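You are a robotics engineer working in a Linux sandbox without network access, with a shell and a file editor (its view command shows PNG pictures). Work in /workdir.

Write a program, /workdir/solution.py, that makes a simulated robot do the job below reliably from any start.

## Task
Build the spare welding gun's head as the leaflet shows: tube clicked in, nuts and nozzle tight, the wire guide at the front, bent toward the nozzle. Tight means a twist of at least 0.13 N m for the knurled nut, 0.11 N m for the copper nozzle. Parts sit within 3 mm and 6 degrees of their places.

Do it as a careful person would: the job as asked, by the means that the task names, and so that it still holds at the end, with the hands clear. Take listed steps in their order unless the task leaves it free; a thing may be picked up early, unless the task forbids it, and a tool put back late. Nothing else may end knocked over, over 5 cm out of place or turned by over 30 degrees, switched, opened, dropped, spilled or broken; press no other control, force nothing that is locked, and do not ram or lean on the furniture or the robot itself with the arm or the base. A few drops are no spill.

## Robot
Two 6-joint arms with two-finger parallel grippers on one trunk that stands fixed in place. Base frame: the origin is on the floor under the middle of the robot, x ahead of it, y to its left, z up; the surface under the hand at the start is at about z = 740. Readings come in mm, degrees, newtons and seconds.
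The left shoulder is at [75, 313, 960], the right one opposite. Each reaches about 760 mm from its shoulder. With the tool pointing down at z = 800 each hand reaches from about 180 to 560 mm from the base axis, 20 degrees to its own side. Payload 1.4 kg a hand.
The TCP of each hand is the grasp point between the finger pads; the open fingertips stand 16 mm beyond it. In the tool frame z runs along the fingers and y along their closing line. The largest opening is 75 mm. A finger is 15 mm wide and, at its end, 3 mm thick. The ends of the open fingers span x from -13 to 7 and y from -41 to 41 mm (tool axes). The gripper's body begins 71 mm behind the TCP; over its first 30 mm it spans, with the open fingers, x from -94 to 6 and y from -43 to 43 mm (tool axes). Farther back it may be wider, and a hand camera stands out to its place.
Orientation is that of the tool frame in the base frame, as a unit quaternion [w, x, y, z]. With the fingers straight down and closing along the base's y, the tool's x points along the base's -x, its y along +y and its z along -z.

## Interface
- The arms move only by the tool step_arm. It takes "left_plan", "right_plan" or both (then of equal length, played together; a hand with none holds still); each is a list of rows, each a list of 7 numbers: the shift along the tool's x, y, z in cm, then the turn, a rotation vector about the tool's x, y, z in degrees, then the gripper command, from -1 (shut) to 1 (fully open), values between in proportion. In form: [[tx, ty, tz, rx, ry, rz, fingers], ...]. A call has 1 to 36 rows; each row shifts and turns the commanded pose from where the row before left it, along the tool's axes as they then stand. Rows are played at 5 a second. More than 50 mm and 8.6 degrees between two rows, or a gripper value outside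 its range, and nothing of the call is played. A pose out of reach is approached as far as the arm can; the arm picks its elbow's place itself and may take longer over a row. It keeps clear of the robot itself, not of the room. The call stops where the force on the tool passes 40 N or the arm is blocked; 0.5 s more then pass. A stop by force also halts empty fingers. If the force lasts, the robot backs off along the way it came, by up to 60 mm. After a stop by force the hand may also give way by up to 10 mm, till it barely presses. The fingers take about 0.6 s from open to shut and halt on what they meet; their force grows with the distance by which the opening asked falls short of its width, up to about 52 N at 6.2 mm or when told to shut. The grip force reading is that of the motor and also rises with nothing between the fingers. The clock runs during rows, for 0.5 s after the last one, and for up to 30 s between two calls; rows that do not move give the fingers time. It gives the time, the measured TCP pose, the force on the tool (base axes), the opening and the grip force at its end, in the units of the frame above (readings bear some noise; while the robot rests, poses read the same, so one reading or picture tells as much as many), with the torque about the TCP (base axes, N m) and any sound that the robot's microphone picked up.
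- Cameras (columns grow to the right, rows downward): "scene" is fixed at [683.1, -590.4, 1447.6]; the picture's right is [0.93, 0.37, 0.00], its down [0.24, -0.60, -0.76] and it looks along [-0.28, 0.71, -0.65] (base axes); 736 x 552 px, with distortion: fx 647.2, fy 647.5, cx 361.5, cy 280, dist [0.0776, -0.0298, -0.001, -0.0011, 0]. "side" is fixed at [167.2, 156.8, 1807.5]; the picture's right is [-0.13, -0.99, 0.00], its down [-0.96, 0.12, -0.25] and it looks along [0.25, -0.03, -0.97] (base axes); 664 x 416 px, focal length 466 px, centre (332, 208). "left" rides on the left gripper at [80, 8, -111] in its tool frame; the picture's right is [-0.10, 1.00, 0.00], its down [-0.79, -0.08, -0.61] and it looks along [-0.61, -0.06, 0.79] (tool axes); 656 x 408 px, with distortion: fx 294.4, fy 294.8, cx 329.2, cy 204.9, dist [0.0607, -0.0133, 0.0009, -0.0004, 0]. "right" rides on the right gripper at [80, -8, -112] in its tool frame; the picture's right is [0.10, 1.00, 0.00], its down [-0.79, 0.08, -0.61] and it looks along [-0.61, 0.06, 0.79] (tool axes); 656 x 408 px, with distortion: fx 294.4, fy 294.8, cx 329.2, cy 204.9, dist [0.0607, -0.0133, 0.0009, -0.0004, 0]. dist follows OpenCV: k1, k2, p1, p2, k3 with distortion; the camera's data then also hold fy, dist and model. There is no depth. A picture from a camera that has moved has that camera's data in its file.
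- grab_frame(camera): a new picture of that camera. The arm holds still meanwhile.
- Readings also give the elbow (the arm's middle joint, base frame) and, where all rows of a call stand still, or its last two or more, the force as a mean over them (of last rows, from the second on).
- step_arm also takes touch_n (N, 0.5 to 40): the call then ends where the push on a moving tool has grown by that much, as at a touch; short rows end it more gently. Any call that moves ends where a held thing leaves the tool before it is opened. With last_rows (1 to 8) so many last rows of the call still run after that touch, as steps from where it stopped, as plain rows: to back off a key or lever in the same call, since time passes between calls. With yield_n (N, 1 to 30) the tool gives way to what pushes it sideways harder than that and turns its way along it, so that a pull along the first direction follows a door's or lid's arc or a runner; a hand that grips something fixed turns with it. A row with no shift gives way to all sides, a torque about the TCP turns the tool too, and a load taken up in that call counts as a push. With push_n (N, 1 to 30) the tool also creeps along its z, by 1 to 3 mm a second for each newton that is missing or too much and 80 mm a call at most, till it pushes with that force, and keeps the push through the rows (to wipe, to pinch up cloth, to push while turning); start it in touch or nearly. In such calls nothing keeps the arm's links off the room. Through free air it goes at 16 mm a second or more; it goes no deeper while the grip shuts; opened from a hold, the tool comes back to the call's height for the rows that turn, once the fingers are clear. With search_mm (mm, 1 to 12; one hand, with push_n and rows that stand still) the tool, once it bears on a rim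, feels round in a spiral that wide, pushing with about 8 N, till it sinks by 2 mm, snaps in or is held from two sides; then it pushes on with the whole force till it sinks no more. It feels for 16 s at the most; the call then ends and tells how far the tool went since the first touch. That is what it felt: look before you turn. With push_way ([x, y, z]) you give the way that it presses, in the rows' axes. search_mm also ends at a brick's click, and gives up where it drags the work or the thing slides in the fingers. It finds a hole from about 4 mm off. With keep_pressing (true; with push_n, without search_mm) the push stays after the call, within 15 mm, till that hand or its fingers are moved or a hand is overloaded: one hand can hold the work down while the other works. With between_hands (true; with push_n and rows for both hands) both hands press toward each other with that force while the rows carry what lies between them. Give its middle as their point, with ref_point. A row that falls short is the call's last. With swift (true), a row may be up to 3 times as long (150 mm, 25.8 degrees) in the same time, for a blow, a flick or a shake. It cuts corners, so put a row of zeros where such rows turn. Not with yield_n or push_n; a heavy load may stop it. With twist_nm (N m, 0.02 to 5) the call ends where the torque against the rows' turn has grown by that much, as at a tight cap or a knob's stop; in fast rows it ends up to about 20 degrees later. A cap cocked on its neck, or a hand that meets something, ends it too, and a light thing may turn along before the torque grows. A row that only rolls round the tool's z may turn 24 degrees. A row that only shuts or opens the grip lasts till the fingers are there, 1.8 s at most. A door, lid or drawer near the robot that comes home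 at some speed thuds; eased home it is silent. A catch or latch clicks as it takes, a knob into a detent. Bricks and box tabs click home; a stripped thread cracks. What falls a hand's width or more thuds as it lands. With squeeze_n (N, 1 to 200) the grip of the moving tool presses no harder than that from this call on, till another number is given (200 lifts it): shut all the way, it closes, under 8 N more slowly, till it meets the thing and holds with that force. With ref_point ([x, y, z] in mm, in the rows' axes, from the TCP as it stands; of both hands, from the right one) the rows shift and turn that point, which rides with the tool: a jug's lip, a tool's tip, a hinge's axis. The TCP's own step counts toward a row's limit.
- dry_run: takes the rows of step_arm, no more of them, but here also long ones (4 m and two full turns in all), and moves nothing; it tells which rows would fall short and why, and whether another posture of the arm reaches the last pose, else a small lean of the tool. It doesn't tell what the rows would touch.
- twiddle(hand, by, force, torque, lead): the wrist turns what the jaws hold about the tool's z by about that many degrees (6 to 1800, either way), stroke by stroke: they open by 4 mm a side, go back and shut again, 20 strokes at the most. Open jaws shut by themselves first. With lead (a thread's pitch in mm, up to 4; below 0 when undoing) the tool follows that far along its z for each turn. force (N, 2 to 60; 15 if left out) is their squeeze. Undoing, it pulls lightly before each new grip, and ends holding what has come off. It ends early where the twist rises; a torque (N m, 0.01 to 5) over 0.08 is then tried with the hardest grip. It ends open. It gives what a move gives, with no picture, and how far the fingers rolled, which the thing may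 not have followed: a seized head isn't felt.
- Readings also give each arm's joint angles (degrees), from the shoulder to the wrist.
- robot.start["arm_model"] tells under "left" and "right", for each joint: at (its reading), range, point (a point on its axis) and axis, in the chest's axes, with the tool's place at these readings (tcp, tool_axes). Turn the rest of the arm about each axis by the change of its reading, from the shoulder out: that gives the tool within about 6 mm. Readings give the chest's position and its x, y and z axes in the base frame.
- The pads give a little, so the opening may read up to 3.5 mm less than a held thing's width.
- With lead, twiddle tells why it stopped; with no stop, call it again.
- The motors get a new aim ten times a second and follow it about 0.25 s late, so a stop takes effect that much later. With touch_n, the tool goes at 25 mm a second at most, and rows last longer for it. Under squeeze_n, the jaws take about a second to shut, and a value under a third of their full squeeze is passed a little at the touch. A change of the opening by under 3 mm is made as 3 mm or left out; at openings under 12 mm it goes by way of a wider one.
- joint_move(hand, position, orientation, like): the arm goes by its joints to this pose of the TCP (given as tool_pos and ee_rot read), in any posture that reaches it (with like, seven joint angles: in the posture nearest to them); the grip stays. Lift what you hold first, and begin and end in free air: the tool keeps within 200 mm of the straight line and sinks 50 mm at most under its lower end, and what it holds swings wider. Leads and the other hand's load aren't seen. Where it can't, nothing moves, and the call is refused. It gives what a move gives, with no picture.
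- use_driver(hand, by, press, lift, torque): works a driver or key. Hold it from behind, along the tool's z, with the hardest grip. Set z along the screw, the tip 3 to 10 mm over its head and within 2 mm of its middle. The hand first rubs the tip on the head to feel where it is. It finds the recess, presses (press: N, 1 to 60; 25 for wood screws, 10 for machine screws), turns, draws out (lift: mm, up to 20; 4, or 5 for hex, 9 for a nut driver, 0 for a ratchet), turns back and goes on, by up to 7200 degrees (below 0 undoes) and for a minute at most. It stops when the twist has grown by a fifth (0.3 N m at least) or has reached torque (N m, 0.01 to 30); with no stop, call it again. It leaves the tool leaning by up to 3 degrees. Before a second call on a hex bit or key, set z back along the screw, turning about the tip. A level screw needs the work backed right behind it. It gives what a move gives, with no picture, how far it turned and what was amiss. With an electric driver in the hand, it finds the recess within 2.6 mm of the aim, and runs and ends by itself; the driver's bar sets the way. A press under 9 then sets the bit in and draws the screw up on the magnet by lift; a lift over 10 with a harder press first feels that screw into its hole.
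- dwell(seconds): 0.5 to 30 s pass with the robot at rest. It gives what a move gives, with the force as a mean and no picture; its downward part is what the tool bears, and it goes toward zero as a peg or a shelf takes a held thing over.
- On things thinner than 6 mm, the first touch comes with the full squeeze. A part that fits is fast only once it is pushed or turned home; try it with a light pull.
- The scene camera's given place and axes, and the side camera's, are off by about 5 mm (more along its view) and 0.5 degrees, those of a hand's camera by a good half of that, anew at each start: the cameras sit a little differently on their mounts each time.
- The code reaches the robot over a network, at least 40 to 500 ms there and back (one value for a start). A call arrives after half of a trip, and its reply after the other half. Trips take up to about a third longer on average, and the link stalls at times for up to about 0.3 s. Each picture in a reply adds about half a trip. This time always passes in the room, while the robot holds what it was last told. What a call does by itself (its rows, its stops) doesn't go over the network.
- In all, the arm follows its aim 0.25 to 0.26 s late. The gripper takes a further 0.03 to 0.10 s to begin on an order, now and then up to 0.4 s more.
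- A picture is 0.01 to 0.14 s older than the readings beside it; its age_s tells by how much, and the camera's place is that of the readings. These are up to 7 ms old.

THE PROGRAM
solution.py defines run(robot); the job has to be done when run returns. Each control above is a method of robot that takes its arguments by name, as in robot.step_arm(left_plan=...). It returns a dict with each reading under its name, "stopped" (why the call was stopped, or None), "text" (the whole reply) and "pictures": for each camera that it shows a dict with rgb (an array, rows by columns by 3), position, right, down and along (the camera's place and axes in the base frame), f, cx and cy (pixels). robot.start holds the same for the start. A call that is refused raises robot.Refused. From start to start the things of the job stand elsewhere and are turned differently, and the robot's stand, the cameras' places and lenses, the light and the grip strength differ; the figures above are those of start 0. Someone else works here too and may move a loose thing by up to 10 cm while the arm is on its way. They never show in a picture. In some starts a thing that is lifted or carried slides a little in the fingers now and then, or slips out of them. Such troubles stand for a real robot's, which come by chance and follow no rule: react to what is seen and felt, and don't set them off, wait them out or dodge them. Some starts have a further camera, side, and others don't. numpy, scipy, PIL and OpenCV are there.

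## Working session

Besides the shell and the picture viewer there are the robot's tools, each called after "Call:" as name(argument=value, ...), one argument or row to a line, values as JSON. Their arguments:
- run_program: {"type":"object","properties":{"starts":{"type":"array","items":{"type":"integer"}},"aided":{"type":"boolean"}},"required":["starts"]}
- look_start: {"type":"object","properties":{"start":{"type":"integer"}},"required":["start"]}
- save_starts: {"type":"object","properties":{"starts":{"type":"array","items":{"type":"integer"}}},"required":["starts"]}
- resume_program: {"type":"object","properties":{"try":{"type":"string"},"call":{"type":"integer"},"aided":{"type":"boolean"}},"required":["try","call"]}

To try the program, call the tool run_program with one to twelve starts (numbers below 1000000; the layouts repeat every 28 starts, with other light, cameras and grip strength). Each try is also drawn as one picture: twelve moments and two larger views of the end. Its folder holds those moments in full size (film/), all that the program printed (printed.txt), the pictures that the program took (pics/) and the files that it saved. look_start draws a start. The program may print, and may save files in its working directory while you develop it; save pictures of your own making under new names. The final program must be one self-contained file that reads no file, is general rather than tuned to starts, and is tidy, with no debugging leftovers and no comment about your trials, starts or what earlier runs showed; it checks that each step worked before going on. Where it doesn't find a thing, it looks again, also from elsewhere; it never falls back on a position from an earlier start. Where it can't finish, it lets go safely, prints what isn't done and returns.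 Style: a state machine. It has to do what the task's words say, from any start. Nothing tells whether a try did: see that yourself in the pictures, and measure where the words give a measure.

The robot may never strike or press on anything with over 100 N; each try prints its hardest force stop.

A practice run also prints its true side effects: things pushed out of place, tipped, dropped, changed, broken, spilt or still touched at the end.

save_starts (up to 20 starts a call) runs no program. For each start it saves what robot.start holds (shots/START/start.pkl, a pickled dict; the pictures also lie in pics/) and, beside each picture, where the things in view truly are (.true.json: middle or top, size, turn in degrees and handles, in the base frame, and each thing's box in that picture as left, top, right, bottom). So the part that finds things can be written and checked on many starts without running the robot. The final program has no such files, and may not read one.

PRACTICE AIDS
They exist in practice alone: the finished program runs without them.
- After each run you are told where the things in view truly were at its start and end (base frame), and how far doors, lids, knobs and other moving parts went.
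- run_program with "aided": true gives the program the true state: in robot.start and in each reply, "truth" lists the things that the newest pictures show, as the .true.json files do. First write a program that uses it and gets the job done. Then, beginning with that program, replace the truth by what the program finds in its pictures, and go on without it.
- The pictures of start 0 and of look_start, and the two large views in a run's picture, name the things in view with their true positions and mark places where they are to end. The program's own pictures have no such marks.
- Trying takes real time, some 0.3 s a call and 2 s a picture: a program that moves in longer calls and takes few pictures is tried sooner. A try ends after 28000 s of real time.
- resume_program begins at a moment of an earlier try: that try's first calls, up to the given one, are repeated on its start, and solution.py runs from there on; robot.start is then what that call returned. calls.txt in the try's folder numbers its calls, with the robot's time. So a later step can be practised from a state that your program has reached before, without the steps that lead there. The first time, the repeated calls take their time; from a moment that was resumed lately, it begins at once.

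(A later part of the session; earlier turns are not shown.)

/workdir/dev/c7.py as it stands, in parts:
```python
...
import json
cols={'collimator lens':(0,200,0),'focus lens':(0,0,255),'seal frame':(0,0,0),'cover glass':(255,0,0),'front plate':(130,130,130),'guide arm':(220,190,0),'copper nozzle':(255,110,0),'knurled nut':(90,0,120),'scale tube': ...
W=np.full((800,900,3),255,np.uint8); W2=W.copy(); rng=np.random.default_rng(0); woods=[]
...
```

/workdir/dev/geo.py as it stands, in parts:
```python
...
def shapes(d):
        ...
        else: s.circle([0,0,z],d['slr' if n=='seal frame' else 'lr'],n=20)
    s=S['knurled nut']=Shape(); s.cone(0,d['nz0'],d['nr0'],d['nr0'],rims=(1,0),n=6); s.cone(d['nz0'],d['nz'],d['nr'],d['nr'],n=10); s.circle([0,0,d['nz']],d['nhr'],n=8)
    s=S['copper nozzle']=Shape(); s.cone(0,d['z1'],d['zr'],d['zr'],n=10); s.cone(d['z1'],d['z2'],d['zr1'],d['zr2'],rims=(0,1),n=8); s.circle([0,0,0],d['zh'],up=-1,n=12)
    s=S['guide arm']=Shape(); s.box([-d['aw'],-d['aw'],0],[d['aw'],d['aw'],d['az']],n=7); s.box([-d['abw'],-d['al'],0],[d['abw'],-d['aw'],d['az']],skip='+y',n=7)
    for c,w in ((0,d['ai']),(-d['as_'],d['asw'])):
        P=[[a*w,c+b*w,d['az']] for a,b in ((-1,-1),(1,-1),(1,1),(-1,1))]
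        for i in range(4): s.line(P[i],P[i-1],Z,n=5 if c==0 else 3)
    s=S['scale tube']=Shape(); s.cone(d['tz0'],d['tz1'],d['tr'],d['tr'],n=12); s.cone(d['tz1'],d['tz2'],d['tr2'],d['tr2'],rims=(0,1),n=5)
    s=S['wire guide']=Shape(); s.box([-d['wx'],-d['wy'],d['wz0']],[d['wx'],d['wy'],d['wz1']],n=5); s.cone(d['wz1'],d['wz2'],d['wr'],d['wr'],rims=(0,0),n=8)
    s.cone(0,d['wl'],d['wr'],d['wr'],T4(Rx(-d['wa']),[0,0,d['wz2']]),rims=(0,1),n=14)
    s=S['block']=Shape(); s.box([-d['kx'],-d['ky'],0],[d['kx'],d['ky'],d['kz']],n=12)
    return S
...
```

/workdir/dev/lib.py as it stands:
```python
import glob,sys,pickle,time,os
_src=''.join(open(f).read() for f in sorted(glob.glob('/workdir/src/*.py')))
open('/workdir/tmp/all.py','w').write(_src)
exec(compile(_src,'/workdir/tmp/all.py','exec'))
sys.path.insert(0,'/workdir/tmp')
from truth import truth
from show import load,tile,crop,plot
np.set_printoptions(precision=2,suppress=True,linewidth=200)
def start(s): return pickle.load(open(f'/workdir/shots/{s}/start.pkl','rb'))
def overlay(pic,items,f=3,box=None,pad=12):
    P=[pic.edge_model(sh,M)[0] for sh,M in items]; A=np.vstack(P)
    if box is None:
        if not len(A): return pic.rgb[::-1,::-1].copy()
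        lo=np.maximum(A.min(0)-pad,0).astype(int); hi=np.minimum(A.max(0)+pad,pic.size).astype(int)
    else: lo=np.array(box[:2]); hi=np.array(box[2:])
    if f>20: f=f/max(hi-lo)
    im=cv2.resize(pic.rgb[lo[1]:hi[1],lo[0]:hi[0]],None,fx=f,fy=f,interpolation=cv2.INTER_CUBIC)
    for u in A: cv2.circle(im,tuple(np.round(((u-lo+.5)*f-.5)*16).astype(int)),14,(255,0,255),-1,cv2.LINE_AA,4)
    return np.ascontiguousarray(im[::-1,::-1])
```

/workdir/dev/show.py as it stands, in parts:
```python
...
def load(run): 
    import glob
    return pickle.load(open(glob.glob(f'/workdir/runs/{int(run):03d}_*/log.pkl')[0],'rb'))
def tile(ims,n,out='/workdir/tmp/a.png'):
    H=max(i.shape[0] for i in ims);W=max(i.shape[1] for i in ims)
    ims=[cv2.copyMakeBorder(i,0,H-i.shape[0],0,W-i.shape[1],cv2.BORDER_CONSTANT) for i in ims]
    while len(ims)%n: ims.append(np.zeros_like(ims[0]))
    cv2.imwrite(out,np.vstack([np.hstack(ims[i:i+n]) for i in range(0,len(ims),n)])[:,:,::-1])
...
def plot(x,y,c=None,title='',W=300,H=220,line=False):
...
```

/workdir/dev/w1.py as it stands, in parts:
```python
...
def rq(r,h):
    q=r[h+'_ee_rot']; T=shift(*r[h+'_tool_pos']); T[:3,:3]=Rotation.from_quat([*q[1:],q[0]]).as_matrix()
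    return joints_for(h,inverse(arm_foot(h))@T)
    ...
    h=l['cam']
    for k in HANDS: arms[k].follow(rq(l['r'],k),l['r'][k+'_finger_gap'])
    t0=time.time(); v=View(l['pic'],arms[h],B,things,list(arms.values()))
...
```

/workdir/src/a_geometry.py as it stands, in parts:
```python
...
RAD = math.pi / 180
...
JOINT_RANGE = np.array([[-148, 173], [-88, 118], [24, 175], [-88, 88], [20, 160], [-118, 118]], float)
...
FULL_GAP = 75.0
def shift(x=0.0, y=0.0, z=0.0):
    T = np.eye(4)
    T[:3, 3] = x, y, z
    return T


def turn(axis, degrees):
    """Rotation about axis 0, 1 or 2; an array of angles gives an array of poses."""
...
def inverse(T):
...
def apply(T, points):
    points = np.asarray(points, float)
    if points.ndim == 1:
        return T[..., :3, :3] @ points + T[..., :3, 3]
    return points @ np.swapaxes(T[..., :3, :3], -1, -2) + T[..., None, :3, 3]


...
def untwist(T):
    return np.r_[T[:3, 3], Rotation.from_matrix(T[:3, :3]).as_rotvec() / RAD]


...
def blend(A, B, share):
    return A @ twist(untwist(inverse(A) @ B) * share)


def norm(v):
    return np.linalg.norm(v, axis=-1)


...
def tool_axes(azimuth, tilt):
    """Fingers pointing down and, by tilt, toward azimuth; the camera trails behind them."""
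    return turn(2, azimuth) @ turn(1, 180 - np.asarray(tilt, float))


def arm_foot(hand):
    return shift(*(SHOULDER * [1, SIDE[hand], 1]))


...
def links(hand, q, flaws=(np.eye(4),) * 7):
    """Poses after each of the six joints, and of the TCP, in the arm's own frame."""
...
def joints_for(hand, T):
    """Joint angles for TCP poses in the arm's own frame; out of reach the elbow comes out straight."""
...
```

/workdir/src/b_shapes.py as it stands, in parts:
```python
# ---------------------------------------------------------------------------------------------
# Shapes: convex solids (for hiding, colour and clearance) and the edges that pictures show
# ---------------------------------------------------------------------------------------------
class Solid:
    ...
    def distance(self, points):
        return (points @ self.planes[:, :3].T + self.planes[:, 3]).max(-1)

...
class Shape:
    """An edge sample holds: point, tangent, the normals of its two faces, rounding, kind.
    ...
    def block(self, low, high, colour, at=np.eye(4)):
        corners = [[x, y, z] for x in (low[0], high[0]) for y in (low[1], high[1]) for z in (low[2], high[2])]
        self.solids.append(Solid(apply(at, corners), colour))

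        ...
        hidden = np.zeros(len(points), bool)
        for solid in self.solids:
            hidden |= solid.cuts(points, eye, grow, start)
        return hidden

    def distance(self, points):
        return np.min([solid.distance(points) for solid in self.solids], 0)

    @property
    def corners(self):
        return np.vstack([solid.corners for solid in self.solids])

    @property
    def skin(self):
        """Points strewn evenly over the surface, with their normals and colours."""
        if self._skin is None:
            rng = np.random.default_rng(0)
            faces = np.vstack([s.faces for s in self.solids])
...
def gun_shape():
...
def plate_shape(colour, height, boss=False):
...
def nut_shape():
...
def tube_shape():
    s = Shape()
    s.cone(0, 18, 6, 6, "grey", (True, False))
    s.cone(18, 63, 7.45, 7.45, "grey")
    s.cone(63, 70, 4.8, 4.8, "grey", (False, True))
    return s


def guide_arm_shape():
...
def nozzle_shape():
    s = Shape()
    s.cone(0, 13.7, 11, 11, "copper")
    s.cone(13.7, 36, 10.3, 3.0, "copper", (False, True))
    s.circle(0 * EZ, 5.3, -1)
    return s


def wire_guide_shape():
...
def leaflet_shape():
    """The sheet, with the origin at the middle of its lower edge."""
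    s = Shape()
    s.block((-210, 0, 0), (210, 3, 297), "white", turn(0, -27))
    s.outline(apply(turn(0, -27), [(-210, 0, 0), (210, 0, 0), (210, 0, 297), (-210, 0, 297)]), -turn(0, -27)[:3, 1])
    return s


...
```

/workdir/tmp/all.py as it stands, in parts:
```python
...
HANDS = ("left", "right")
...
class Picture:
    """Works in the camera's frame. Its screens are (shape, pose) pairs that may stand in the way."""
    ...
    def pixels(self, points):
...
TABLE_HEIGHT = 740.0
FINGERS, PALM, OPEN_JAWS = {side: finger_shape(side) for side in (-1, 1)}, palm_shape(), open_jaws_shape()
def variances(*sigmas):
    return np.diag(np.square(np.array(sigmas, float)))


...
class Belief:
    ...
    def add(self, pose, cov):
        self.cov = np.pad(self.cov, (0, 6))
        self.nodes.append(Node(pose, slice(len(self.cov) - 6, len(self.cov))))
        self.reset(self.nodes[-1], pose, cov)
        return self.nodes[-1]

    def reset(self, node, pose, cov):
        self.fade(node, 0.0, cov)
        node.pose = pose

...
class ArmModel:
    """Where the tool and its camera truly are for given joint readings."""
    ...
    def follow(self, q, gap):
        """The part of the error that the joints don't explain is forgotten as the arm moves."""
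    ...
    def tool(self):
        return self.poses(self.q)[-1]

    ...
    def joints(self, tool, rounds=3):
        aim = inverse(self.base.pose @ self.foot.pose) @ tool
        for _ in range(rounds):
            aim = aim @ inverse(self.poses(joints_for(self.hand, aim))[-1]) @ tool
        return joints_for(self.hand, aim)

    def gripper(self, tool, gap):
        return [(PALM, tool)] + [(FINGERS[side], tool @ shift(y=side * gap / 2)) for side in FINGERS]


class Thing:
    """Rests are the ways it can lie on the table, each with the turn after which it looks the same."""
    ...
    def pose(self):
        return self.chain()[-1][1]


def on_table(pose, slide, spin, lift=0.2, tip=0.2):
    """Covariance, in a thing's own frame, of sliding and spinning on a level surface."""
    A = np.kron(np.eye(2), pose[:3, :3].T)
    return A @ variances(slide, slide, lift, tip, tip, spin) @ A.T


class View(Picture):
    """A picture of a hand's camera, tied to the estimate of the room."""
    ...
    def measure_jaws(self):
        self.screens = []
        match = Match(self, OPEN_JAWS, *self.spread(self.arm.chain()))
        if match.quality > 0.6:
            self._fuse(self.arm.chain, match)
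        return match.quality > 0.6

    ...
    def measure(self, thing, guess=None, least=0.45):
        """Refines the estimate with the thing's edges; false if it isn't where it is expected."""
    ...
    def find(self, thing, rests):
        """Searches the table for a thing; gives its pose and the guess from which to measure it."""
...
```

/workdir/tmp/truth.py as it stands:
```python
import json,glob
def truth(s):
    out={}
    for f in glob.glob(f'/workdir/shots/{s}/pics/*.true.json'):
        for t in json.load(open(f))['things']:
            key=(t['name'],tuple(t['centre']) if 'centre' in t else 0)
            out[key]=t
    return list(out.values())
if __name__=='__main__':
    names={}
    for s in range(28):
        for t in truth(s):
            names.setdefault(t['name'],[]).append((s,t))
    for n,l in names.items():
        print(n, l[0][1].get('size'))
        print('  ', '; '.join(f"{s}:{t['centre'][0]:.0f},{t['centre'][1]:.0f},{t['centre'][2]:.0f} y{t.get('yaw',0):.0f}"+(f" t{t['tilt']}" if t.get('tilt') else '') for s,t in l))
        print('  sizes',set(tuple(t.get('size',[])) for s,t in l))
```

```bash
cd /workdir; cat > dev/w2.py <<'EOF'
from lib import *
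def rq(r,h):
    q=r[h+'_ee_rot']; T=shift(*r[h+'_tool_pos']); T[:3,:3]=Rotation.from_quat([*q[1:],q[0]]).as_matrix()
    return joints_for(h,inverse(arm_foot(h))@T)
I=np.eye(4)
def resting(sh,T): return shift(z=-apply(T,sh.corners)[:,2].min())@T
def cat():
    noz=nozzle_shape()
    return [Thing('gun',gun_shape(),[(I,360)]),Thing('leaflet',leaflet_shape(),[(I,360)]),
      Thing('collimator lens',plate_shape('green',12),[(I,180)]),Thing('focus lens',plate_shape('blue',12),[(I,180)]),Thing('cover glass',plate_shape('red',12),[(I,180)]),
      Thing('front plate',plate_shape('grey',12,True),[(I,180)]),Thing('seal frame',plate_shape('dark',9),[(I,180)]),
      Thing('guide arm',guide_arm_shape(),[(I,360)]),Thing('wire guide',wire_guide_shape(),[(shift(z=8),360)]),Thing('scale tube',tube_shape(),[(shift(z=8),1)]),
      Thing('copper nozzle',noz,[(I,1),(resting(noz,turn(0,108)),360)]),Thing('knurled nut',nut_shape(),[(I,1)]),Thing('knurled nut',nut_shape(),[(I,1)])]
if __name__=='__main__':
  ims=[]
  for s in map(int,sys.argv[1:]):
    d=start(s); tr=truth(s)
    for h in HANDS:
        B=Belief(); base=B.add(shift(z=-740),variances(.1,.1,2,.1,.1,.1)); arms={h:ArmModel(h,B,base) for h in HANDS}
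        for k in HANDS: arms[k].follow(rq(d,k),d[k+'_finger_gap'])
        things=cat()
        for t in things: t.node=B.add(I,np.eye(6))
        v=View(d['pictures'][h],arms[h],B,things,list(arms.values())); v.measure_jaws(); out=[]; t0=time.time()
        for t in things:
            f=v.find(t,t.rests)
            if f is None:
                if v.merit>0.05: out.append(f'({t.name[:7]} m{v.merit:.2f})')
                continue
            B.reset(t.node,f[0],on_table(f[0],40,15)); ok=v.measure(t,f[1]); t.known=ok
            c=[norm(np.array(x['centre'][:2])-t.pose[:2,3]) for x in tr if x['name']==t.name]
            out.append(f"{t.name[:7]}{'' if ok else '!'} m{v.merit:.2f} q{v.last.quality:.2f} c{v.last.colour:.2f}"+(f' e{min(c):.0f}' if c else ''))
        print(s,h,f'{time.time()-t0:.1f}s',' | '.join(out))
        v.screens=[]; back=inverse(arms[h].camera)
        ims.append(overlay(v,[(t.shape,back@t.pose) for t in things if t.known] or [(OPEN_JAWS,back@arms[h].tool)],1,box=(0,0,656,408)))
  tile(ims,2)
EOF
cd dev; time python w2.py 1 3 7
```

```text
1 left 4.0s (gun m0.19) | (leaflet m0.17) | collima m0.45 q0.86 c0.74 e12 | cover g m0.29 q0.83 c0.59 e43 | front p m0.66 q0.83 c0.90 e34 | seal fr m0.77 q0.87 c0.99 e51 | guide a m0.50 q0.81 c0.82 e33 | wire gu m0.38 q0.73 c0.80 e48 | scale t m0.44 q0.76 c0.99 e241 | copper  m0.76 q0.87 c0.97 e25 | knurled m0.50 q0.85 c0.79 e17 | knurled m0.46 q0.82 c0.77 e23
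1 right 4.0s gun m0.62 q0.86 c0.87 | leaflet m0.27 q0.57 c0.88 | (focus l m0.19) | front p! m0.27 q0.41 c0.90 e720 | (seal fr m0.17) | guide a m0.56 q0.78 c0.87 e12 | (wire gu m0.05) | scale t m0.23 q0.52 c0.89 e470 | copper  m0.74 q0.87 c0.96 e13 | knurled m0.49 q0.79 c0.82 e13 | knurled m0.28 q0.53 c0.90 e520
3 left 3.3s gun m0.45 q0.87 c0.75 | collima m0.39 q0.85 c0.71 e11 | front p m0.39 q0.86 c0.81 e8 | seal fr m0.67 q0.88 c0.88 e5 | (guide a m0.17) | (wire gu m0.13) | knurled m0.47 q0.83 c0.78 e8 | knurled m0.39 q0.83 c0.71 e7
3 right 3.4s gun m0.63 q0.87 c0.87 | (leaflet m0.10) | focus l m0.30 q0.82 c0.60 e15 | cover g m0.23 q0.83 c0.58 e19 | front p! m0.27 q0.42 c0.84 e729 | seal fr m0.70 q0.86 c0.91 e10 | guide a m0.52 q0.84 c0.82 e15 | (wire gu m0.10) | (scale t m0.16) | copper  m0.74 q0.87 c0.96 e13 | knurled m0.65 q0.84 c0.91 e6 | knurled m0.49 q0.80 c0.81 e11
7 left 3.1s gun m0.47 q0.84 c0.79 | (leaflet m0.06) | focus l m0.34 q0.84 c0.61 e5 | cover g m0.44 q0.89 c0.87 e6 | front p m0.53 q0.81 c0.83 e8 | seal fr m0.66 q0.83 c0.92 e7 | (guide a m0.14) | (wire gu m0.12) | knurled m0.48 q0.81 c0.82 e7 | knurled m0.42 q0.78 c0.79 e8
7 right 3.8s gun m0.60 q0.87 c0.85 | (leaflet m0.10) | focus l m0.34 q0.85 c0.61 e5 | cover g m0.38 q0.84 c0.67 e6 | front p! m0.26 q0.41 c0.85 e685 | seal fr m0.76 q0.88 c0.96 e5 | guide a m0.34 q0.78 c0.83 e12 | (wire gu m0.20) | scale t m0.22 q0.57 c0.77 e381 | copper  m0.73 q0.81 c0.98 e18 | knurled m0.73 q0.87 c0.94 e3 | knurled m0.62 q0.84 c0.89 e3
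real	0m22.526s
user	0m29.076s
sys	0m0.142s
```

View /workdir/tmp/a.png

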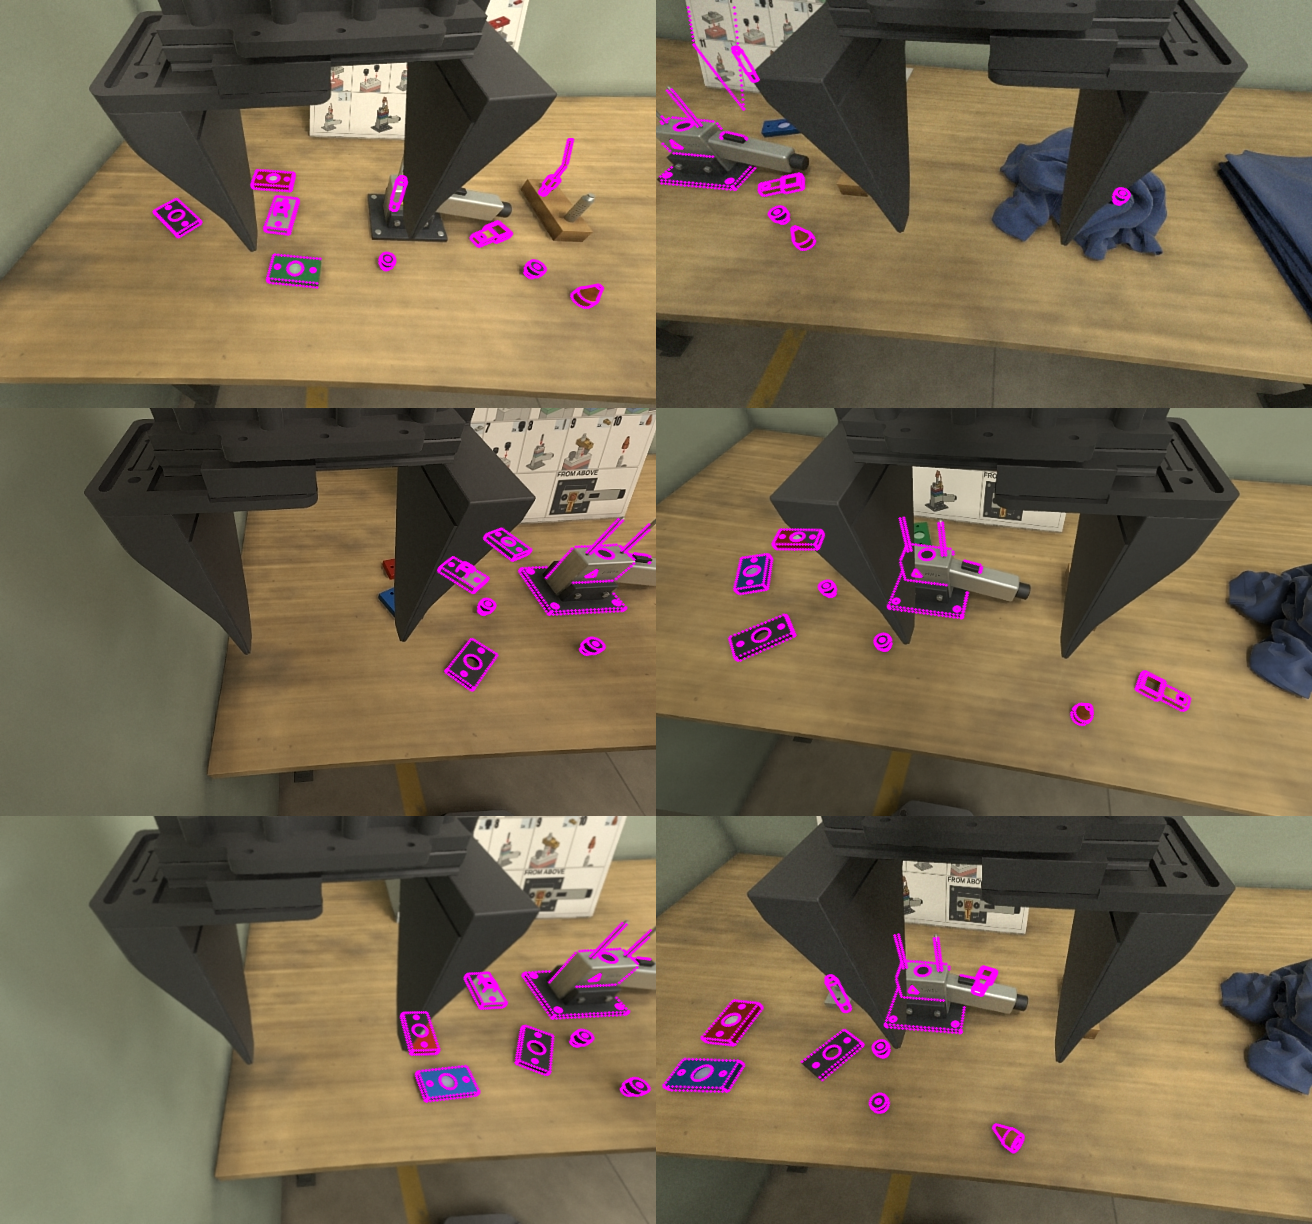

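```bash
cd /workdir; cat > dev/mk.sh <<'EOF'
#!/bin/bash
# mk.sh [tail.py]: solution.py = src/*.py + tail
cd /workdir; cat src/*.py ${1:+dev/$1} > solution.py; python -c "import ast;ast.parse(open('solution.py').read())" && wc -l solution.py
EOF
chmod +x dev/mk.sh
cat > dev/x1.py <<'EOF'

import pickle
def run(robot):
    h='right'; log=[]
    def q_of(r):
        q=r[h+'_ee_rot']; T=shift(*r[h+'_tool_pos']); T[:3,:3]=Rotation.from_quat([*q[1:],q[0]]).as_matrix()
        return joints_for(h,inverse(arm_foot(h))@T)
    def fk(q): return arm_foot(h)@links(h,q)[-1]
    T=shift(490,-40,940)@tool_axes(30,35); q0=joints_for(h,inverse(arm_foot(h))@T); print(q0)
    qq=Rotation.from_matrix(T[:3,:3]).as_quat()
    r=robot.joint_move(hand=h,position=T[:3,3].tolist(),orientation=[float(qq[3]),*qq[:3].tolist()],like=[*q0[:2].tolist(),0,*q0[2:].tolist()])
    cmd=[q0]; print(q_of(r)-q0)
    def go(q,tag,n=1,still=0):
        rows=[]
        for i in range(n):
            a=fk(cmd[0]+(q-cmd[0])*i/n); b=fk(cmd[0]+(q-cmd[0])*(i+1)/n); d=untwist(inverse(a)@b); rows.append([*(d[:3]/10).tolist(),*d[3:].tolist(),1])
        rows+=[[0,0,0,0,0,0,1]]*still
        r=robot.step_arm(right_plan=rows); cmd[0]=q
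        log.append((tag,q-q0,q_of(r)-q0,np.array([r[h+'_joint angles'][i] for i in (0,1,3,4,5,6)])-q0,r[h+'_wrist_force'],r[h+'_moment'],r['t']))
        return r
    x=0
    for sg in [1]*10+[-1]*20+[1]*20+[-1]*10:
        x+=sg*0.15; go(q0+x*np.array([1,1,-1,1,1,1]),'ramp')
    rng=np.random.default_rng(0)
    for i in range(14):
        s=rng.choice([-1,1],6); go(q0+s*3,'away',2); r=go(q0,'back',2+3*(i%2))
        if i%4==0: r=go(q0,'still',1,5)
    print(r['text'])
    pickle.dump(log,open('log.pkl','wb'))
EOF
dev/mk.sh x1.py
```

```text
896 solution.py
```

Call:
run_program(
  starts=[14],
)

```text
start 14: the program ran to its end; ended at 101 s after 93 calls; force stops 0; side effects: none; picture: runs/008_start14/film.png
truly, at the start (base frame, mm): collimator lens middle [397.0, -111.0, 746.0], turned -1.0 degrees; focus lens middle [591.0, 60.0, 746.0], turned -155.0 degrees; seal frame middle [619.0, -79.0, 744.0], turned 155.0 degrees; cover glass middle [485.0, 61.0, 746.0], turned -47.0 degrees; front plate middle [525.0, 230.0, 752.0], turned 168.0 degrees; guide arm middle [439.0, -186.0, 746.0], turned -116.0 degrees; wire guide middle [561.0, -332.0, 800.0], turned -90.0 degrees; knurled nut middle [373.0, 48.0, 750.0], turned 120.0 degrees; knurled nut middle [347.0, -61.0, 750.0], turned -91.0 degrees; scale tube middle [483.0, -332.0, 783.0], turned -90.0 degrees; copper nozzle middle [410.0, -246.0, 758.0], turned -96.0 degrees
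truly, at the end (base frame, mm): collimator lens middle [397.0, -111.0, 746.0], turned -1.0 degrees; focus lens middle [591.0, 60.0, 746.0], turned -155.0 degrees; seal frame middle [619.0, -79.0, 744.0], turned 155.0 degrees; cover glass middle [485.0, 61.0, 746.0], turned -47.0 degrees; front plate middle [525.0, 230.0, 752.0], turned 168.0 degrees; guide arm middle [439.0, -186.0, 746.0], turned -116.0 degrees; wire guide middle [561.0, -332.0, 800.0], turned -90.0 degrees; knurled nut middle [373.0, 48.0, 750.0], turned 120.0 degrees; knurled nut middle [347.0, -61.0, 750.0], turned -91.0 degrees; scale tube middle [483.0, -332.0, 783.0], turned -90.0 degrees; copper nozzle middle [410.0, -246.0, 758.0], turned -96.0 degrees; gun leaflet middle [786.0, -89.0, 873.0], turned -90.0 degrees
[31.31453374 29.50279181 80.55875714 34.94553647 90.75394119  1.07686515]
[-0.17839082 -0.23882     0.36723064  0.25576964 -0.08251447  0.35074586]
t: 100.5
left_tool_pos: [293.4, 415.6, 1021.9]
left_ee_rot: [0.002, 0.0, 1.0, 0.003]
left_wrist_force: [-0.5, -0.6, 0.5]
left_moment: [-0.03, 0.01, -0.02]
left_finger_gap: 75.1
left_finger_force: 0.0
left_joint angles: [-22.5, 6.5, 0.0, 88.1, 85.0, 90.3, -22.5]
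left_elbow: [106.0, 319.0, 1221.8]
right_tool_pos: [486.6, -39.9, 941.6]
right_ee_rot: [0.289, -0.251, 0.92, 0.081]
right_wrist_force: [-4.6, -4.0, -1.2]
right_moment: [-0.02, -0.01, 0.01]
right_finger_gap: 75.1
right_finger_force: 0.1
right_joint angles: [31.4, 28.9, 0.0, 81.0, 35.2, 90.3, 0.8]
right_elbow: [185.9, -223.0, 1191.1]
right joints allow a turn about the tool's z of: [120.0, -120.0]
chest position: [0.2, 0.2, 960.0]
chest axes: [[1.0, 0.0, 0.0], [0.0, 1.0, 0.0], [0.0, 0.0, 1.0]]
```

```bash
cd /workdir/dev; cat > a1.py <<'EOF'
from lib import *
L=load(8); R=[l for l in L if l[0]=='ramp']
c=np.array([l[1] for l in R]); m=np.array([l[2] for l in R])
tile([plot(c[:,j],m[:,j],title=f'joint {j}',line=True,W=330,H=260) for j in range(6)],3)
for a,b in zip(L[60:],L[61:]):
    if b[0]!='away': print(b[0],np.sign(b[1]-a[1]).astype(int),b[2],np.array(b[4]))
EOF
python a1.py
```

```text
back [-1 -1 -1  1  1  1] [-0.02  0.78 -0.04 -0.18 -0.61 -0.55] [-0.9 -0.6 -1.7]
still [0 0 0 0 0 0] [-0.04  0.79 -0.06 -0.18 -0.62 -0.56] [-0.6 -0.2 -0.7]
back [ 1  1  1 -1 -1 -1] [-0.09 -0.13 -0.5   0.53  0.25  0.06] [-1.8 -2.  -0.5]
back [-1 -1 -1 -1 -1 -1] [ 0.29  0.61 -0.08  0.69  0.26  0.17] [-0.8 -0.2 -1.6]
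back [-1 -1  1 -1 -1  1] [ 0.2   0.46 -0.29  0.22  0.33 -0.28] [4.3 2.3 0.8]
back [ 1 -1 -1  1 -1 -1] [-0.11  0.14  0.96 -0.6   0.31  0.45] [-0.4  0.5 -0.6]
still [0 0 0 0 0 0] [-0.08  0.14  0.98 -0.65  0.19  0.39] [-1.1  0.  -0.5]
back [-1  1  1 -1  1 -1] [ 0.32 -0.59 -0.13  0.46 -0.04  0.16] [0.8 1.7 1.7]
back [1 1 1 1 1 1] [-0.3  -0.77  0.51 -0.7  -0.24 -0.47] [2.2 0.8 1.2]
back [ 1  1  1 -1 -1 -1] [ 0.08 -0.74  0.21  0.04  0.43  0.49] [1.3 0.1 1. ]
back [ 1 -1 -1  1  1 -1] [-0.02  0.93 -0.19 -0.04 -0.18  0.57] [ 2.1  0.5 -1.4]
still [0 0 0 0 0 0] [ 0.04  0.72 -0.12 -0.13 -0.13  0.47] [1.6 0.4 0. ]
back [-1 -1  1 -1 -1 -1] [ 0.25  0.46 -0.21  0.36  0.35  0.3 ] [5.7 5.1 0.7]
back [-1 -1 -1  1 -1  1] [ 0.37  0.42  0.27 -0.07  0.21 -0.26] [3.6 2.2 0.4]
back [-1 -1 -1 -1  1  1] [ 0.32  0.21  0.34  0.49 -0.01 -0.1 ] [-2.6 -1.2 -1.8]
back [ 1  1 -1 -1  1 -1] [ 0.07 -0.36 -0.01  0.57 -0.16  0.48] [2.6 1.6 1. ]
still [0 0 0 0 0 0] [ 0.04 -0.33  0.    0.5  -0.32  0.38] [-1.6 -0.7 -1.1]
back [-1  1 -1 -1  1  1] [ 0.08 -0.66  0.62  0.1  -0.48 -0.29] [-4.6 -4.  -1.2]
```

View /workdir/tmp/a.png

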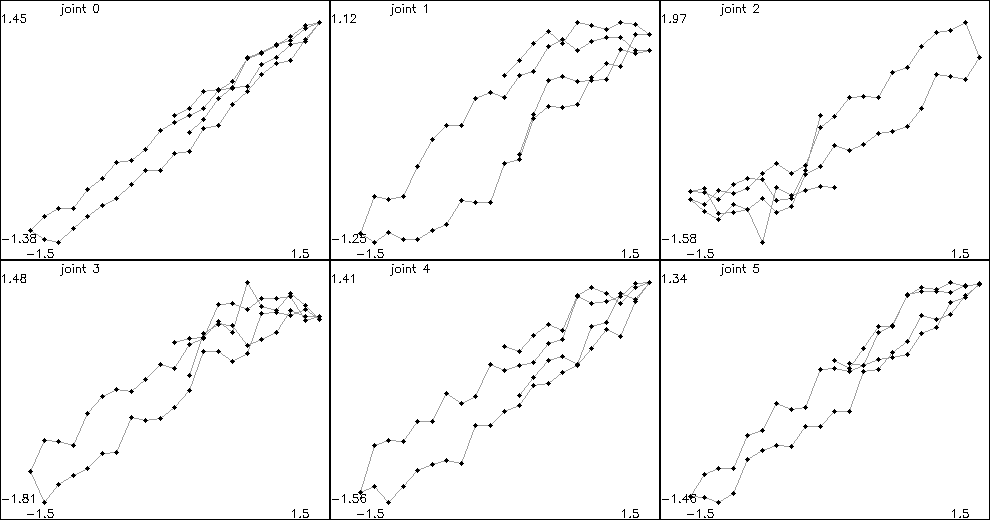

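```bash
cd /workdir/dev; cat > a1.py <<'EOF'
from lib import *
L=load(8); h='right'; q0=np.array([31.31453374,29.50279181,80.55875714,34.94553647,90.75394119,1.07686515])
def fk(q): return links(h,q0+q)[-1]
E=np.array([fk(l[2])[:3,3]-fk(l[1])[:3,3] for l in L]); tags=np.array([l[0] for l in L])
print(E[:60].T); print(E[tags=='back'].T); print(E[tags=='still'].T)
print(np.array([l[3]-l[2] for l in L]).std(0))
print(np.array([l[4] for l in L[:60]]).T.round(0)); print(np.diff([l[6] for l in L]).round(1))
EOF
python a1.py
```

```text
[[-1.8  -0.6   0.1   0.11  0.22 -0.27 -0.05 -0.23 -0.11 -0.49 -0.81 -0.73 -0.75 -0.97 -1.08 -0.49 -0.8  -0.6  -0.9  -1.1  -0.9  -0.39 -0.38 -0.76 -0.65 -0.63 -0.6  -1.18 -1.15 -1.32 -0.85 -0.88
  -1.2  -0.73 -0.35  0.04 -0.58 -0.19  0.3   0.5   0.8   0.4   1.2   0.51  0.52 -0.97 -0.45 -0.23  0.09  0.11 -0.21 -0.43 -0.55 -0.37  0.02  0.11 -0.4  -0.3  -0.2   0.1 ]
 [-1.36 -0.92  0.42  0.66  0.01 -0.05 -0.3  -0.85 -1.2  -0.74 -0.2   0.25  0.3   0.45  0.41  0.56  0.52 -0.12  0.04  0.4   0.36  0.33  0.4   0.67  0.74  0.41 -0.42  0.46  0.73  1.81 -0.47 -1.34
  -1.52 -1.19 -0.86 -1.03 -0.6  -1.17 -2.04 -1.3  -2.36 -1.12 -1.48 -0.64 -0.29 -0.55 -0.9  -1.25 -0.8  -0.44  0.    0.15  0.2   0.15  1.21 -0.44  0.12  1.28  0.84  1.  ]
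 [ 0.2   1.51  1.61  2.01  1.61  1.81  2.81  1.51  2.01  2.31  1.41  1.51  0.81  0.31 -0.29 -0.69 -1.19 -1.79 -2.7  -2.8  -3.4  -3.71 -2.71 -3.52 -3.13 -2.63 -3.04 -3.35 -3.96 -2.57 -3.86 -3.75
  -2.54 -0.63  0.77  1.28  1.29  1.99  2.7   1.4   2.2   1.91  2.21  2.21  3.21  1.81  1.71  2.31  1.31  1.71  0.91  0.61 -0.39 -0.99  0.81 -1.99 -3.19 -2.79 -2.2  -1.3 ]]
[[-0.1  0.9 -3.2 -0.1 -0.9 -2.5  1.8 -0.6  0.1 -1.3 -2.2 -4.4 -2.5 -3.4]
 [ 1.3 -1.2  0.3  0.6 -2.3  2.1 -1.6 -0.6  1.   0.9  1.5  0.5  0.2  0.1]
 [-6.   3.2 -5.8 -2.5 -6.   4.9  4.6  4.9 -6.6 -3.2 -5.1 -4.7  2.1  1.6]]
[[-0.  -1.1  0.1 -2.4]
 [ 1.2 -1.8  1.3  0.4]
 [-6.  -6.1 -5.1  1.9]]
[0.03 0.06 0.09 0.09 0.07 0.06]
[[-2. -5.  1. -1.  1. -1.  0. -2. -1. -0. -1. -2. -1. -1. -1.  1.  0.  2.  1.  2.  2.  1.  3.  1.  2.  2.  1.  1.  0.  6.  1. -5.  0. -2.  1. -0. -2. -1. -1. -5. -2. -3. -2. -2.  5. -0. -2. -0. -2.
   3.  0.  4. -1. -2. -4.  6. -2.  0. -1.  3.]
 [-1. -5. -1. -1. -0. -0. -2. -1. -0. -0. -0. -2.  0. -1. -0.  1.  1.  1.  0.  1.  2.  1.  3.  1.  1.  1.  0.  1.  0.  3.  1. -3.  1. -1.  0. -1. -1. -2. -2. -3. -1. -2. -2. -1.  2. -2. -3. -1. -2.
   1. -1.  3.  0.  0. -2.  4. -0.  2.  0.  2.]
 [-0. -2. -1.  0.  0. -0. -0. -1.  1.  0.  0. -1. -0. -1. -1.  1. -0.  1. -1.  1. -1.  0.  1. -1.  0.  0.  0.  1. -1.  1.  0. -1. -0. -2.  0.  0. -0.  0. -0. -2. -0. -1. -1. -2.  2. -0. -1. -0. -0.
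  -0. -0.  1.  0. -1. -2.  1. -1.  1. -0.  0.]]
[0.9 0.9 1.  0.9 0.9 1.  0.9 0.9 0.9 0.9 1.  0.9 0.9 1.  0.9 0.9 0.9 1.  0.9 0.9 0.9 0.9 1.  0.9 0.9 1.  0.9 0.9 0.9 1.  1.1 0.9 0.9 1.  0.9 0.9 0.9 1.  0.9 0.9 0.9 1.  0.9 0.9 0.9 1.  0.9 0.9 0.9
 0.9 1.  0.9 0.9 0.9 1.  0.9 0.9 1.  0.9 1.1 1.1 2.  1.1 1.7 1.1 1.2 1.1 1.7 1.1 1.1 2.  1.2 1.7 1.1 1.1 1.2 1.7 1.1 1.2 1.9 1.1 1.7 1.2 1.1 1.1 1.7 1.3 1.1 1.9 1.2 1.7]
```

```bash
cd /workdir; python - <<'EOF'
p='src/b_shapes.py'; s=open(p).read()
s+='''

def camera_shape():
    s = Shape()
    s.block((-14, -22, -138), (100, 22, -105), "dark")
    return s


def wrist_shape():
    s = Shape()
    s.block((-102, -32, 40), (32, 32, 108), "dark")
    return s


def forearm_shape():
    s = Shape()
    s.block((-95, -40, 60), (-25, 40, 280), "white")
    return s
'''
s=s.replace('''    @property
    def corners(self):''','''    def clearance(self, poses, points, most):
        """For each pose of the shape, its distance from the table and the points, up to most."""
        corners = self.corners
        gaps = np.minimum(apply(poses, corners)[..., 2].min(-1), most)
        local = apply(inverse(poses).astype(np.float32), points.astype(np.float32))
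        which, near = np.nonzero(((local > corners.min(0) - most) & (local < corners.max(0) + most)).all(-1))
        np.minimum.at(gaps, which, self.distance(local[which, near]))
        return gaps

    @property
    def corners(self):''')
open(p,'w').write(s)
p='src/a_geometry.py'; s=open(p).read()
s=s.replace("    points = np.asarray(points, float)\n    if points.ndim == 1:","    points = np.asarray(points)\n    if points.ndim == 1:")
open(p,'w').write(s)
EOF
cat > src/e_motion.py <<'EOF'


# ---------------------------------------------------------------------------------------------
# Moving the arms
# ---------------------------------------------------------------------------------------------

CAMERA_BODY, WRIST_BODY, FOREARM_BODY = camera_shape(), wrist_shape(), forearm_shape()
PARKED = np.array([-35.0, -12.0, 100.0, 65.0, 90.0, 0.0])


class Trouble(Exception):
    """A step did not work."""


class Arm(ArmModel):
    """The motors lag behind their command, so both the command and the readings are kept."""

    def __init__(self, hand, room):
        super().__init__(hand, room.belief, room.base)
        self.room, self.load, self.opening = room, None, FULL_GAP
        self.read()
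        self.command = self.q

    def reading(self, name):
        return np.array(self.room.readings[f"{self.hand}_{name}"])

    def read(self):
        T = shift(*self.reading("tool_pos"))
        T[:3, :3] = Rotation.from_quat(np.roll(self.reading("ee_rot"), -1)).as_matrix()
        self.follow(joints_for(self.hand, inverse(arm_foot(self.hand)) @ T), float(self.reading("finger_gap")))

    def bodies(self, q, gap):
        poses = self.poses(q)
        bodies = self.gripper(poses[-1], gap) + [(CAMERA_BODY, poses[-1]), (WRIST_BODY, poses[3]), (FOREARM_BODY, poses[2])]
        return bodies + ([(self.load.shape, poses[-1] @ self.load.node.pose)] if self.load else [])

    def clearance(self, q, gap, points, most=20.0):
        """For each row of joint angles, how far the arm and its load stay from the table and the points."""
        gaps = [np.min([shape.clearance(poses, points, most) for shape, poses in self.bodies(some, gap)], 0)
                for some in np.array_split(q, 1 + len(q) // 200)]
        return np.concatenate(gaps)

    def step(self, rows, **options):
        """Plays rows of shifts (mm) and turns; gives the reason of a stop, if any."""
        grip = 2 * self.opening / FULL_GAP - 1
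        plan = [[*map(float, np.array(row) * [0.1, 0.1, 0.1, 1, 1, 1]), float(grip)] for row in rows]
        return self.room.call("step_arm", **{f"{self.hand}_plan": plan}, **options)["stopped"]

    def still(self, rows=1, **options):
        return self.step(np.zeros((rows, 6)), **options)

    def set_opening(self, opening, **options):
        self.opening = min(opening, FULL_GAP)
        self.still(**options)

    def play(self, path, pace=44.0, spin=7.8, **options):
        """Takes the command through these joint angles, by at most pace (mm) and spin (degrees) a row."""
        knots = np.vstack([self.command, path])
        dense = np.vstack([np.linspace(a, b, 12, endpoint=False) for a, b in zip(knots, knots[1:])] + [knots[-1:]])
        poses = links(self.hand, dense)[-1]
        moves = inverse(poses[:-1]) @ poses[1:]
        effort = np.maximum(norm(moves[:, :3, 3]) / pace, Rotation.from_matrix(moves[:, :3, :3]).magnitude() / RAD / spin)
        done = np.r_[0, np.cumsum(effort + 1e-9)]
        rates = np.ones(math.ceil(done[-1]))
        if len(rates) > 2:
            rates = np.r_[0.5, rates[1:], 0.7, 0.3]
        marks = np.r_[0, np.cumsum(rates)] / rates.sum() * done[-1]
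        stations = np.stack([np.interp(marks, done, column) for column in dense.T], 1)
        poses = links(self.hand, stations)[-1]
        rows = [untwist(move) for move in inverse(poses[:-1]) @ poses[1:]]
        for first in range(0, len(rows), 36):
            stopped = self.step(rows[first:first + 36], **options)
            self.command = self.q if stopped else stations[min(first + 36, len(rows))]
            if stopped:
                return stopped
        return None

    def line(self, start, goal):
        count = 2 + int(norm(goal[:3, 3] - start[:3, 3]) / 12)
        return self.joints(np.array([blend(start, goal, s) for s in np.linspace(0, 1, count)]))

    def glide(self, goal, pace=15.0, **options):
        """Moves straight to a pose, keeping the lead that the command has over the tool."""
        path = self.line(self.tool, goal)
        return self.play(path[1:] + self.command - path[0], pace, **options)

    def settle(self, goal, across, along, tries=8):
        """Corrects the command until the tool is within across (level) and along (upright) mm of a pose."""
        for attempt in range(tries + 1):
            miss = self.tool[:3, 3] - goal[:3, 3]
            tilt = norm(untwist(inverse(goal) @ self.tool)[3:])
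            if norm(miss[:2]) < across and abs(miss[2]) < along and tilt < 1.0:
                return True
            if attempt < tries and self.play([self.command + 0.9 * (self.joints(goal) - self.q)], 15):
                break
        return False

    def resync(self):
        """Sets the command to where the tool is."""
        T = arm_foot(self.hand) @ links(self.hand, self.q)[-1]
        self.command = self.q
        self.room.call("joint_move", hand=self.hand, position=T[:3, 3].tolist(),
                       orientation=np.roll(Rotation.from_matrix(T[:3, :3]).as_quat(), 1).tolist(),
                       like=np.insert(self.q, 2, 0).tolist())

    def route(self, goal):
        """The lowest way to these joint angles, raised at the shoulder, that stays clear of everything."""
        points = self.room.obstacles()
        gap = self.gap if self.load else max(self.gap, self.opening)
        ends = self.clearance(np.array([self.q, goal]), gap, points)
        best = (-np.inf, None)
        for lifts in sorted(((a, b) for a in (0, 6, 13, 22, 33) for b in (0, 6, 13, 22, 33)), key=sum):
            raised = [np.clip(q + np.array([0, -1, 0, 0.8, 0, 0]) * lift, *JOINT_RANGE.T) for q, lift in zip((self.q, goal), lifts)]
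            knots = [self.q, *raised, goal]
            path = np.vstack([np.linspace(a, b, 2 + int(np.abs(b - a).max() / 2)) for a, b in zip(knots, knots[1:])])
            tips = self.poses(path)[-1][:, :3, 3]
            wanted = np.minimum(ends[0] - 2 + 0.2 * norm(tips - tips[0]), ends[1] - 2 + 0.2 * norm(tips - tips[-1]))
            spare = (self.clearance(path, gap, points, 30) - np.minimum(wanted, 25)).min()
            best = max(best, (spare, knots[1:]), key=lambda b: b[0])
            if spare >= 0:
                break
        if best[0] < -8:
            raise Trouble(f"no clear way for the {self.hand} arm")
        return best[1]

    def travel(self, goal):
        if self.play(self.route(goal)):
            self.resync()
            raise Trouble(f"the {self.hand} arm was stopped on its way")

    def park(self):
        if np.abs(self.q - PARKED).max() > 5:
            self.travel(PARKED)


class Room:
    """The robot, its latest readings, and everything that is known about the things."""

    def __init__(self, robot):
        self.robot, self.readings = robot, dict(robot.start)
        self.belief = Belief()
        self.base = self.belief.add(shift(z=-TABLE_HEIGHT), variances(0.1, 0.1, 3, 0.1, 0.1, 0.1))
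        self.arms = [Arm(hand, self) for hand in HANDS]
        self.things = []

    def add(self, thing):
        thing.node = self.belief.add(np.eye(4), np.zeros((6, 6)))
        self.things.append(thing)
        return thing

    def call(self, name, **arguments):
        reply = getattr(self.robot, name)(**arguments)
        self.readings.update(reply)
        for arm in self.arms:
            arm.read()
        return reply

    def obstacles(self, without=None):
        bodies = [t for t in self.things if t.known and t.holder is None and t is not without]
        return np.vstack([np.zeros((0, 3))] + [apply(t.pose, np.vstack([t.shape.skin[0], t.shape.corners])) for t in bodies])

    def view(self, arm):
        reply = self.call("grab_frame", camera=arm.hand)
        return View(reply["pictures"][arm.hand], arm, self.belief, self.things, self.arms)
EOF
cd dev; cat > a2.py <<'EOF'
from lib import *
for h in HANDS:
    T=arm_foot(h)@links(h,PARKED)[-1]; print(T)
for s in range(28):
    d=start(s); print(s,d['left_tool_pos'],d['right_tool_pos'],d['left_joint angles'],d['right_joint angles']) if s%4==0 else 0
EOF
python a2.py
```

```text
[[  -0.73   -0.57    0.37  287.53]
 [  -0.51    0.82    0.26  459.32]
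 [  -0.45    0.     -0.89 1052.66]
 [   0.      0.      0.      1.  ]]
[[  -0.73    0.57    0.37  287.53]
 [   0.51    0.82   -0.26 -459.32]
 [  -0.45    0.     -0.89 1052.66]
 [   0.      0.      0.      1.  ]]
0 [229.9, 495.4, 1023.1] [399.5, -299.6, 883.6] [-42.0, 4.0, 0.0, 90.6, 84.8, 90.7, -42.0] [0.2, 26.9, 0.0, 93.3, 59.4, 90.3, -0.2]
4 [284.8, 364.1, 1023.1] [393.8, -301.9, 884.0] [-13.5, 1.6, 0.0, 93.2, 85.2, 89.7, -13.9] [-0.2, 26.9, 0.0, 93.4, 60.5, 90.3, -0.2]
8 [244.3, 482.2, 1022.8] [256.1, -96.2, 1023.7] [-38.5, 4.6, 0.0, 90.0, 84.9, 90.3, -38.3] [40.4, 10.1, 0.0, 83.6, 86.2, 90.1, 40.2]
12 [258.6, 462.8, 1021.9] [265.8, -461.7, 1023.1] [-33.6, 4.6, 0.0, 90.3, 84.7, 90.6, -33.4] [-32.6, 5.8, 0.0, 88.7, 85.0, 90.5, -32.5]
16 [265.5, 60.1, 1023.0] [248.2, -480.7, 1023.0] [43.7, 17.0, 0.0, 75.1, 87.4, 89.6, 43.4] [-37.5, 5.0, 0.0, 89.5, 84.9, 90.6, -37.4]
20 [290.0, 422.1, 1022.3] [311.6, -240.5, 1023.5] [-23.7, 6.3, 0.0, 88.2, 85.0, 90.6, -23.7] [11.2, 7.3, 0.0, 86.9, 86.0, 89.8, 11.2]
24 [306.2, 298.8, 1023.9] [220.1, -505.8, 1023.7] [0.2, 4.6, 0.0, 89.8, 85.6, 89.8, -0.2] [-44.9, 4.3, 0.0, 90.3, 85.2, 90.6, -44.9]
```

```bash
cd /workdir/dev; cat > a3.py <<'EOF'
from lib import *
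ims=[]
for s in range(28):
    d=start(s); t=[x for x in truth(s) if 'leaflet' in x['name']][0]; best=None
    for cam in d['pictures']:
        p=d['pictures'][cam]; pic=Picture(p); Tc=np.eye(4); Tc[:3,:3]=np.array([p['right'],p['down'],p['along']]).T; Tc[:3,3]=p['position']
        T=shift(*t['centre'])@turn(2,t['yaw'])@turn(0,-27)
        u,v=np.meshgrid(np.arange(-220,220,1.3),np.arange(140,20,-1.3)); X=np.stack([u,0*u,v],-1)
        Y=apply(inverse(Tc)@T,X.reshape(-1,3)); uv=pic.pixels(Y).reshape(*u.shape,2).astype(np.float32); im=cv2.remap(pic.rgb,uv,None,cv2.INTER_CUBIC)
        sc=(im.min(2)>130).mean()**2*abs(cv2.contourArea(uv[[0,0,-1,-1],[0,-1,-1,0]]))**.5
        if best is None or sc>best[0]: best=(sc,im)
    im=best[1].copy(); cv2.putText(im,str(s),(2,14),0,.5,(255,0,255),1); ims.append(im)
tile(ims,4)
EOF
python a3.py
```

```text
Traceback (most recent call last):
  File "/workdir/dev/a3.py", line 4, in <module>
    d=start(s); t=[x for x in truth(s) if 'leaflet' in x['name']][0]; best=None
                  ~~~~~~~~~~~~~~~~~~~~~~~~~~~~~~~~~~~~~~~~~~~~~~~^^^
IndexError: list index out of range
```

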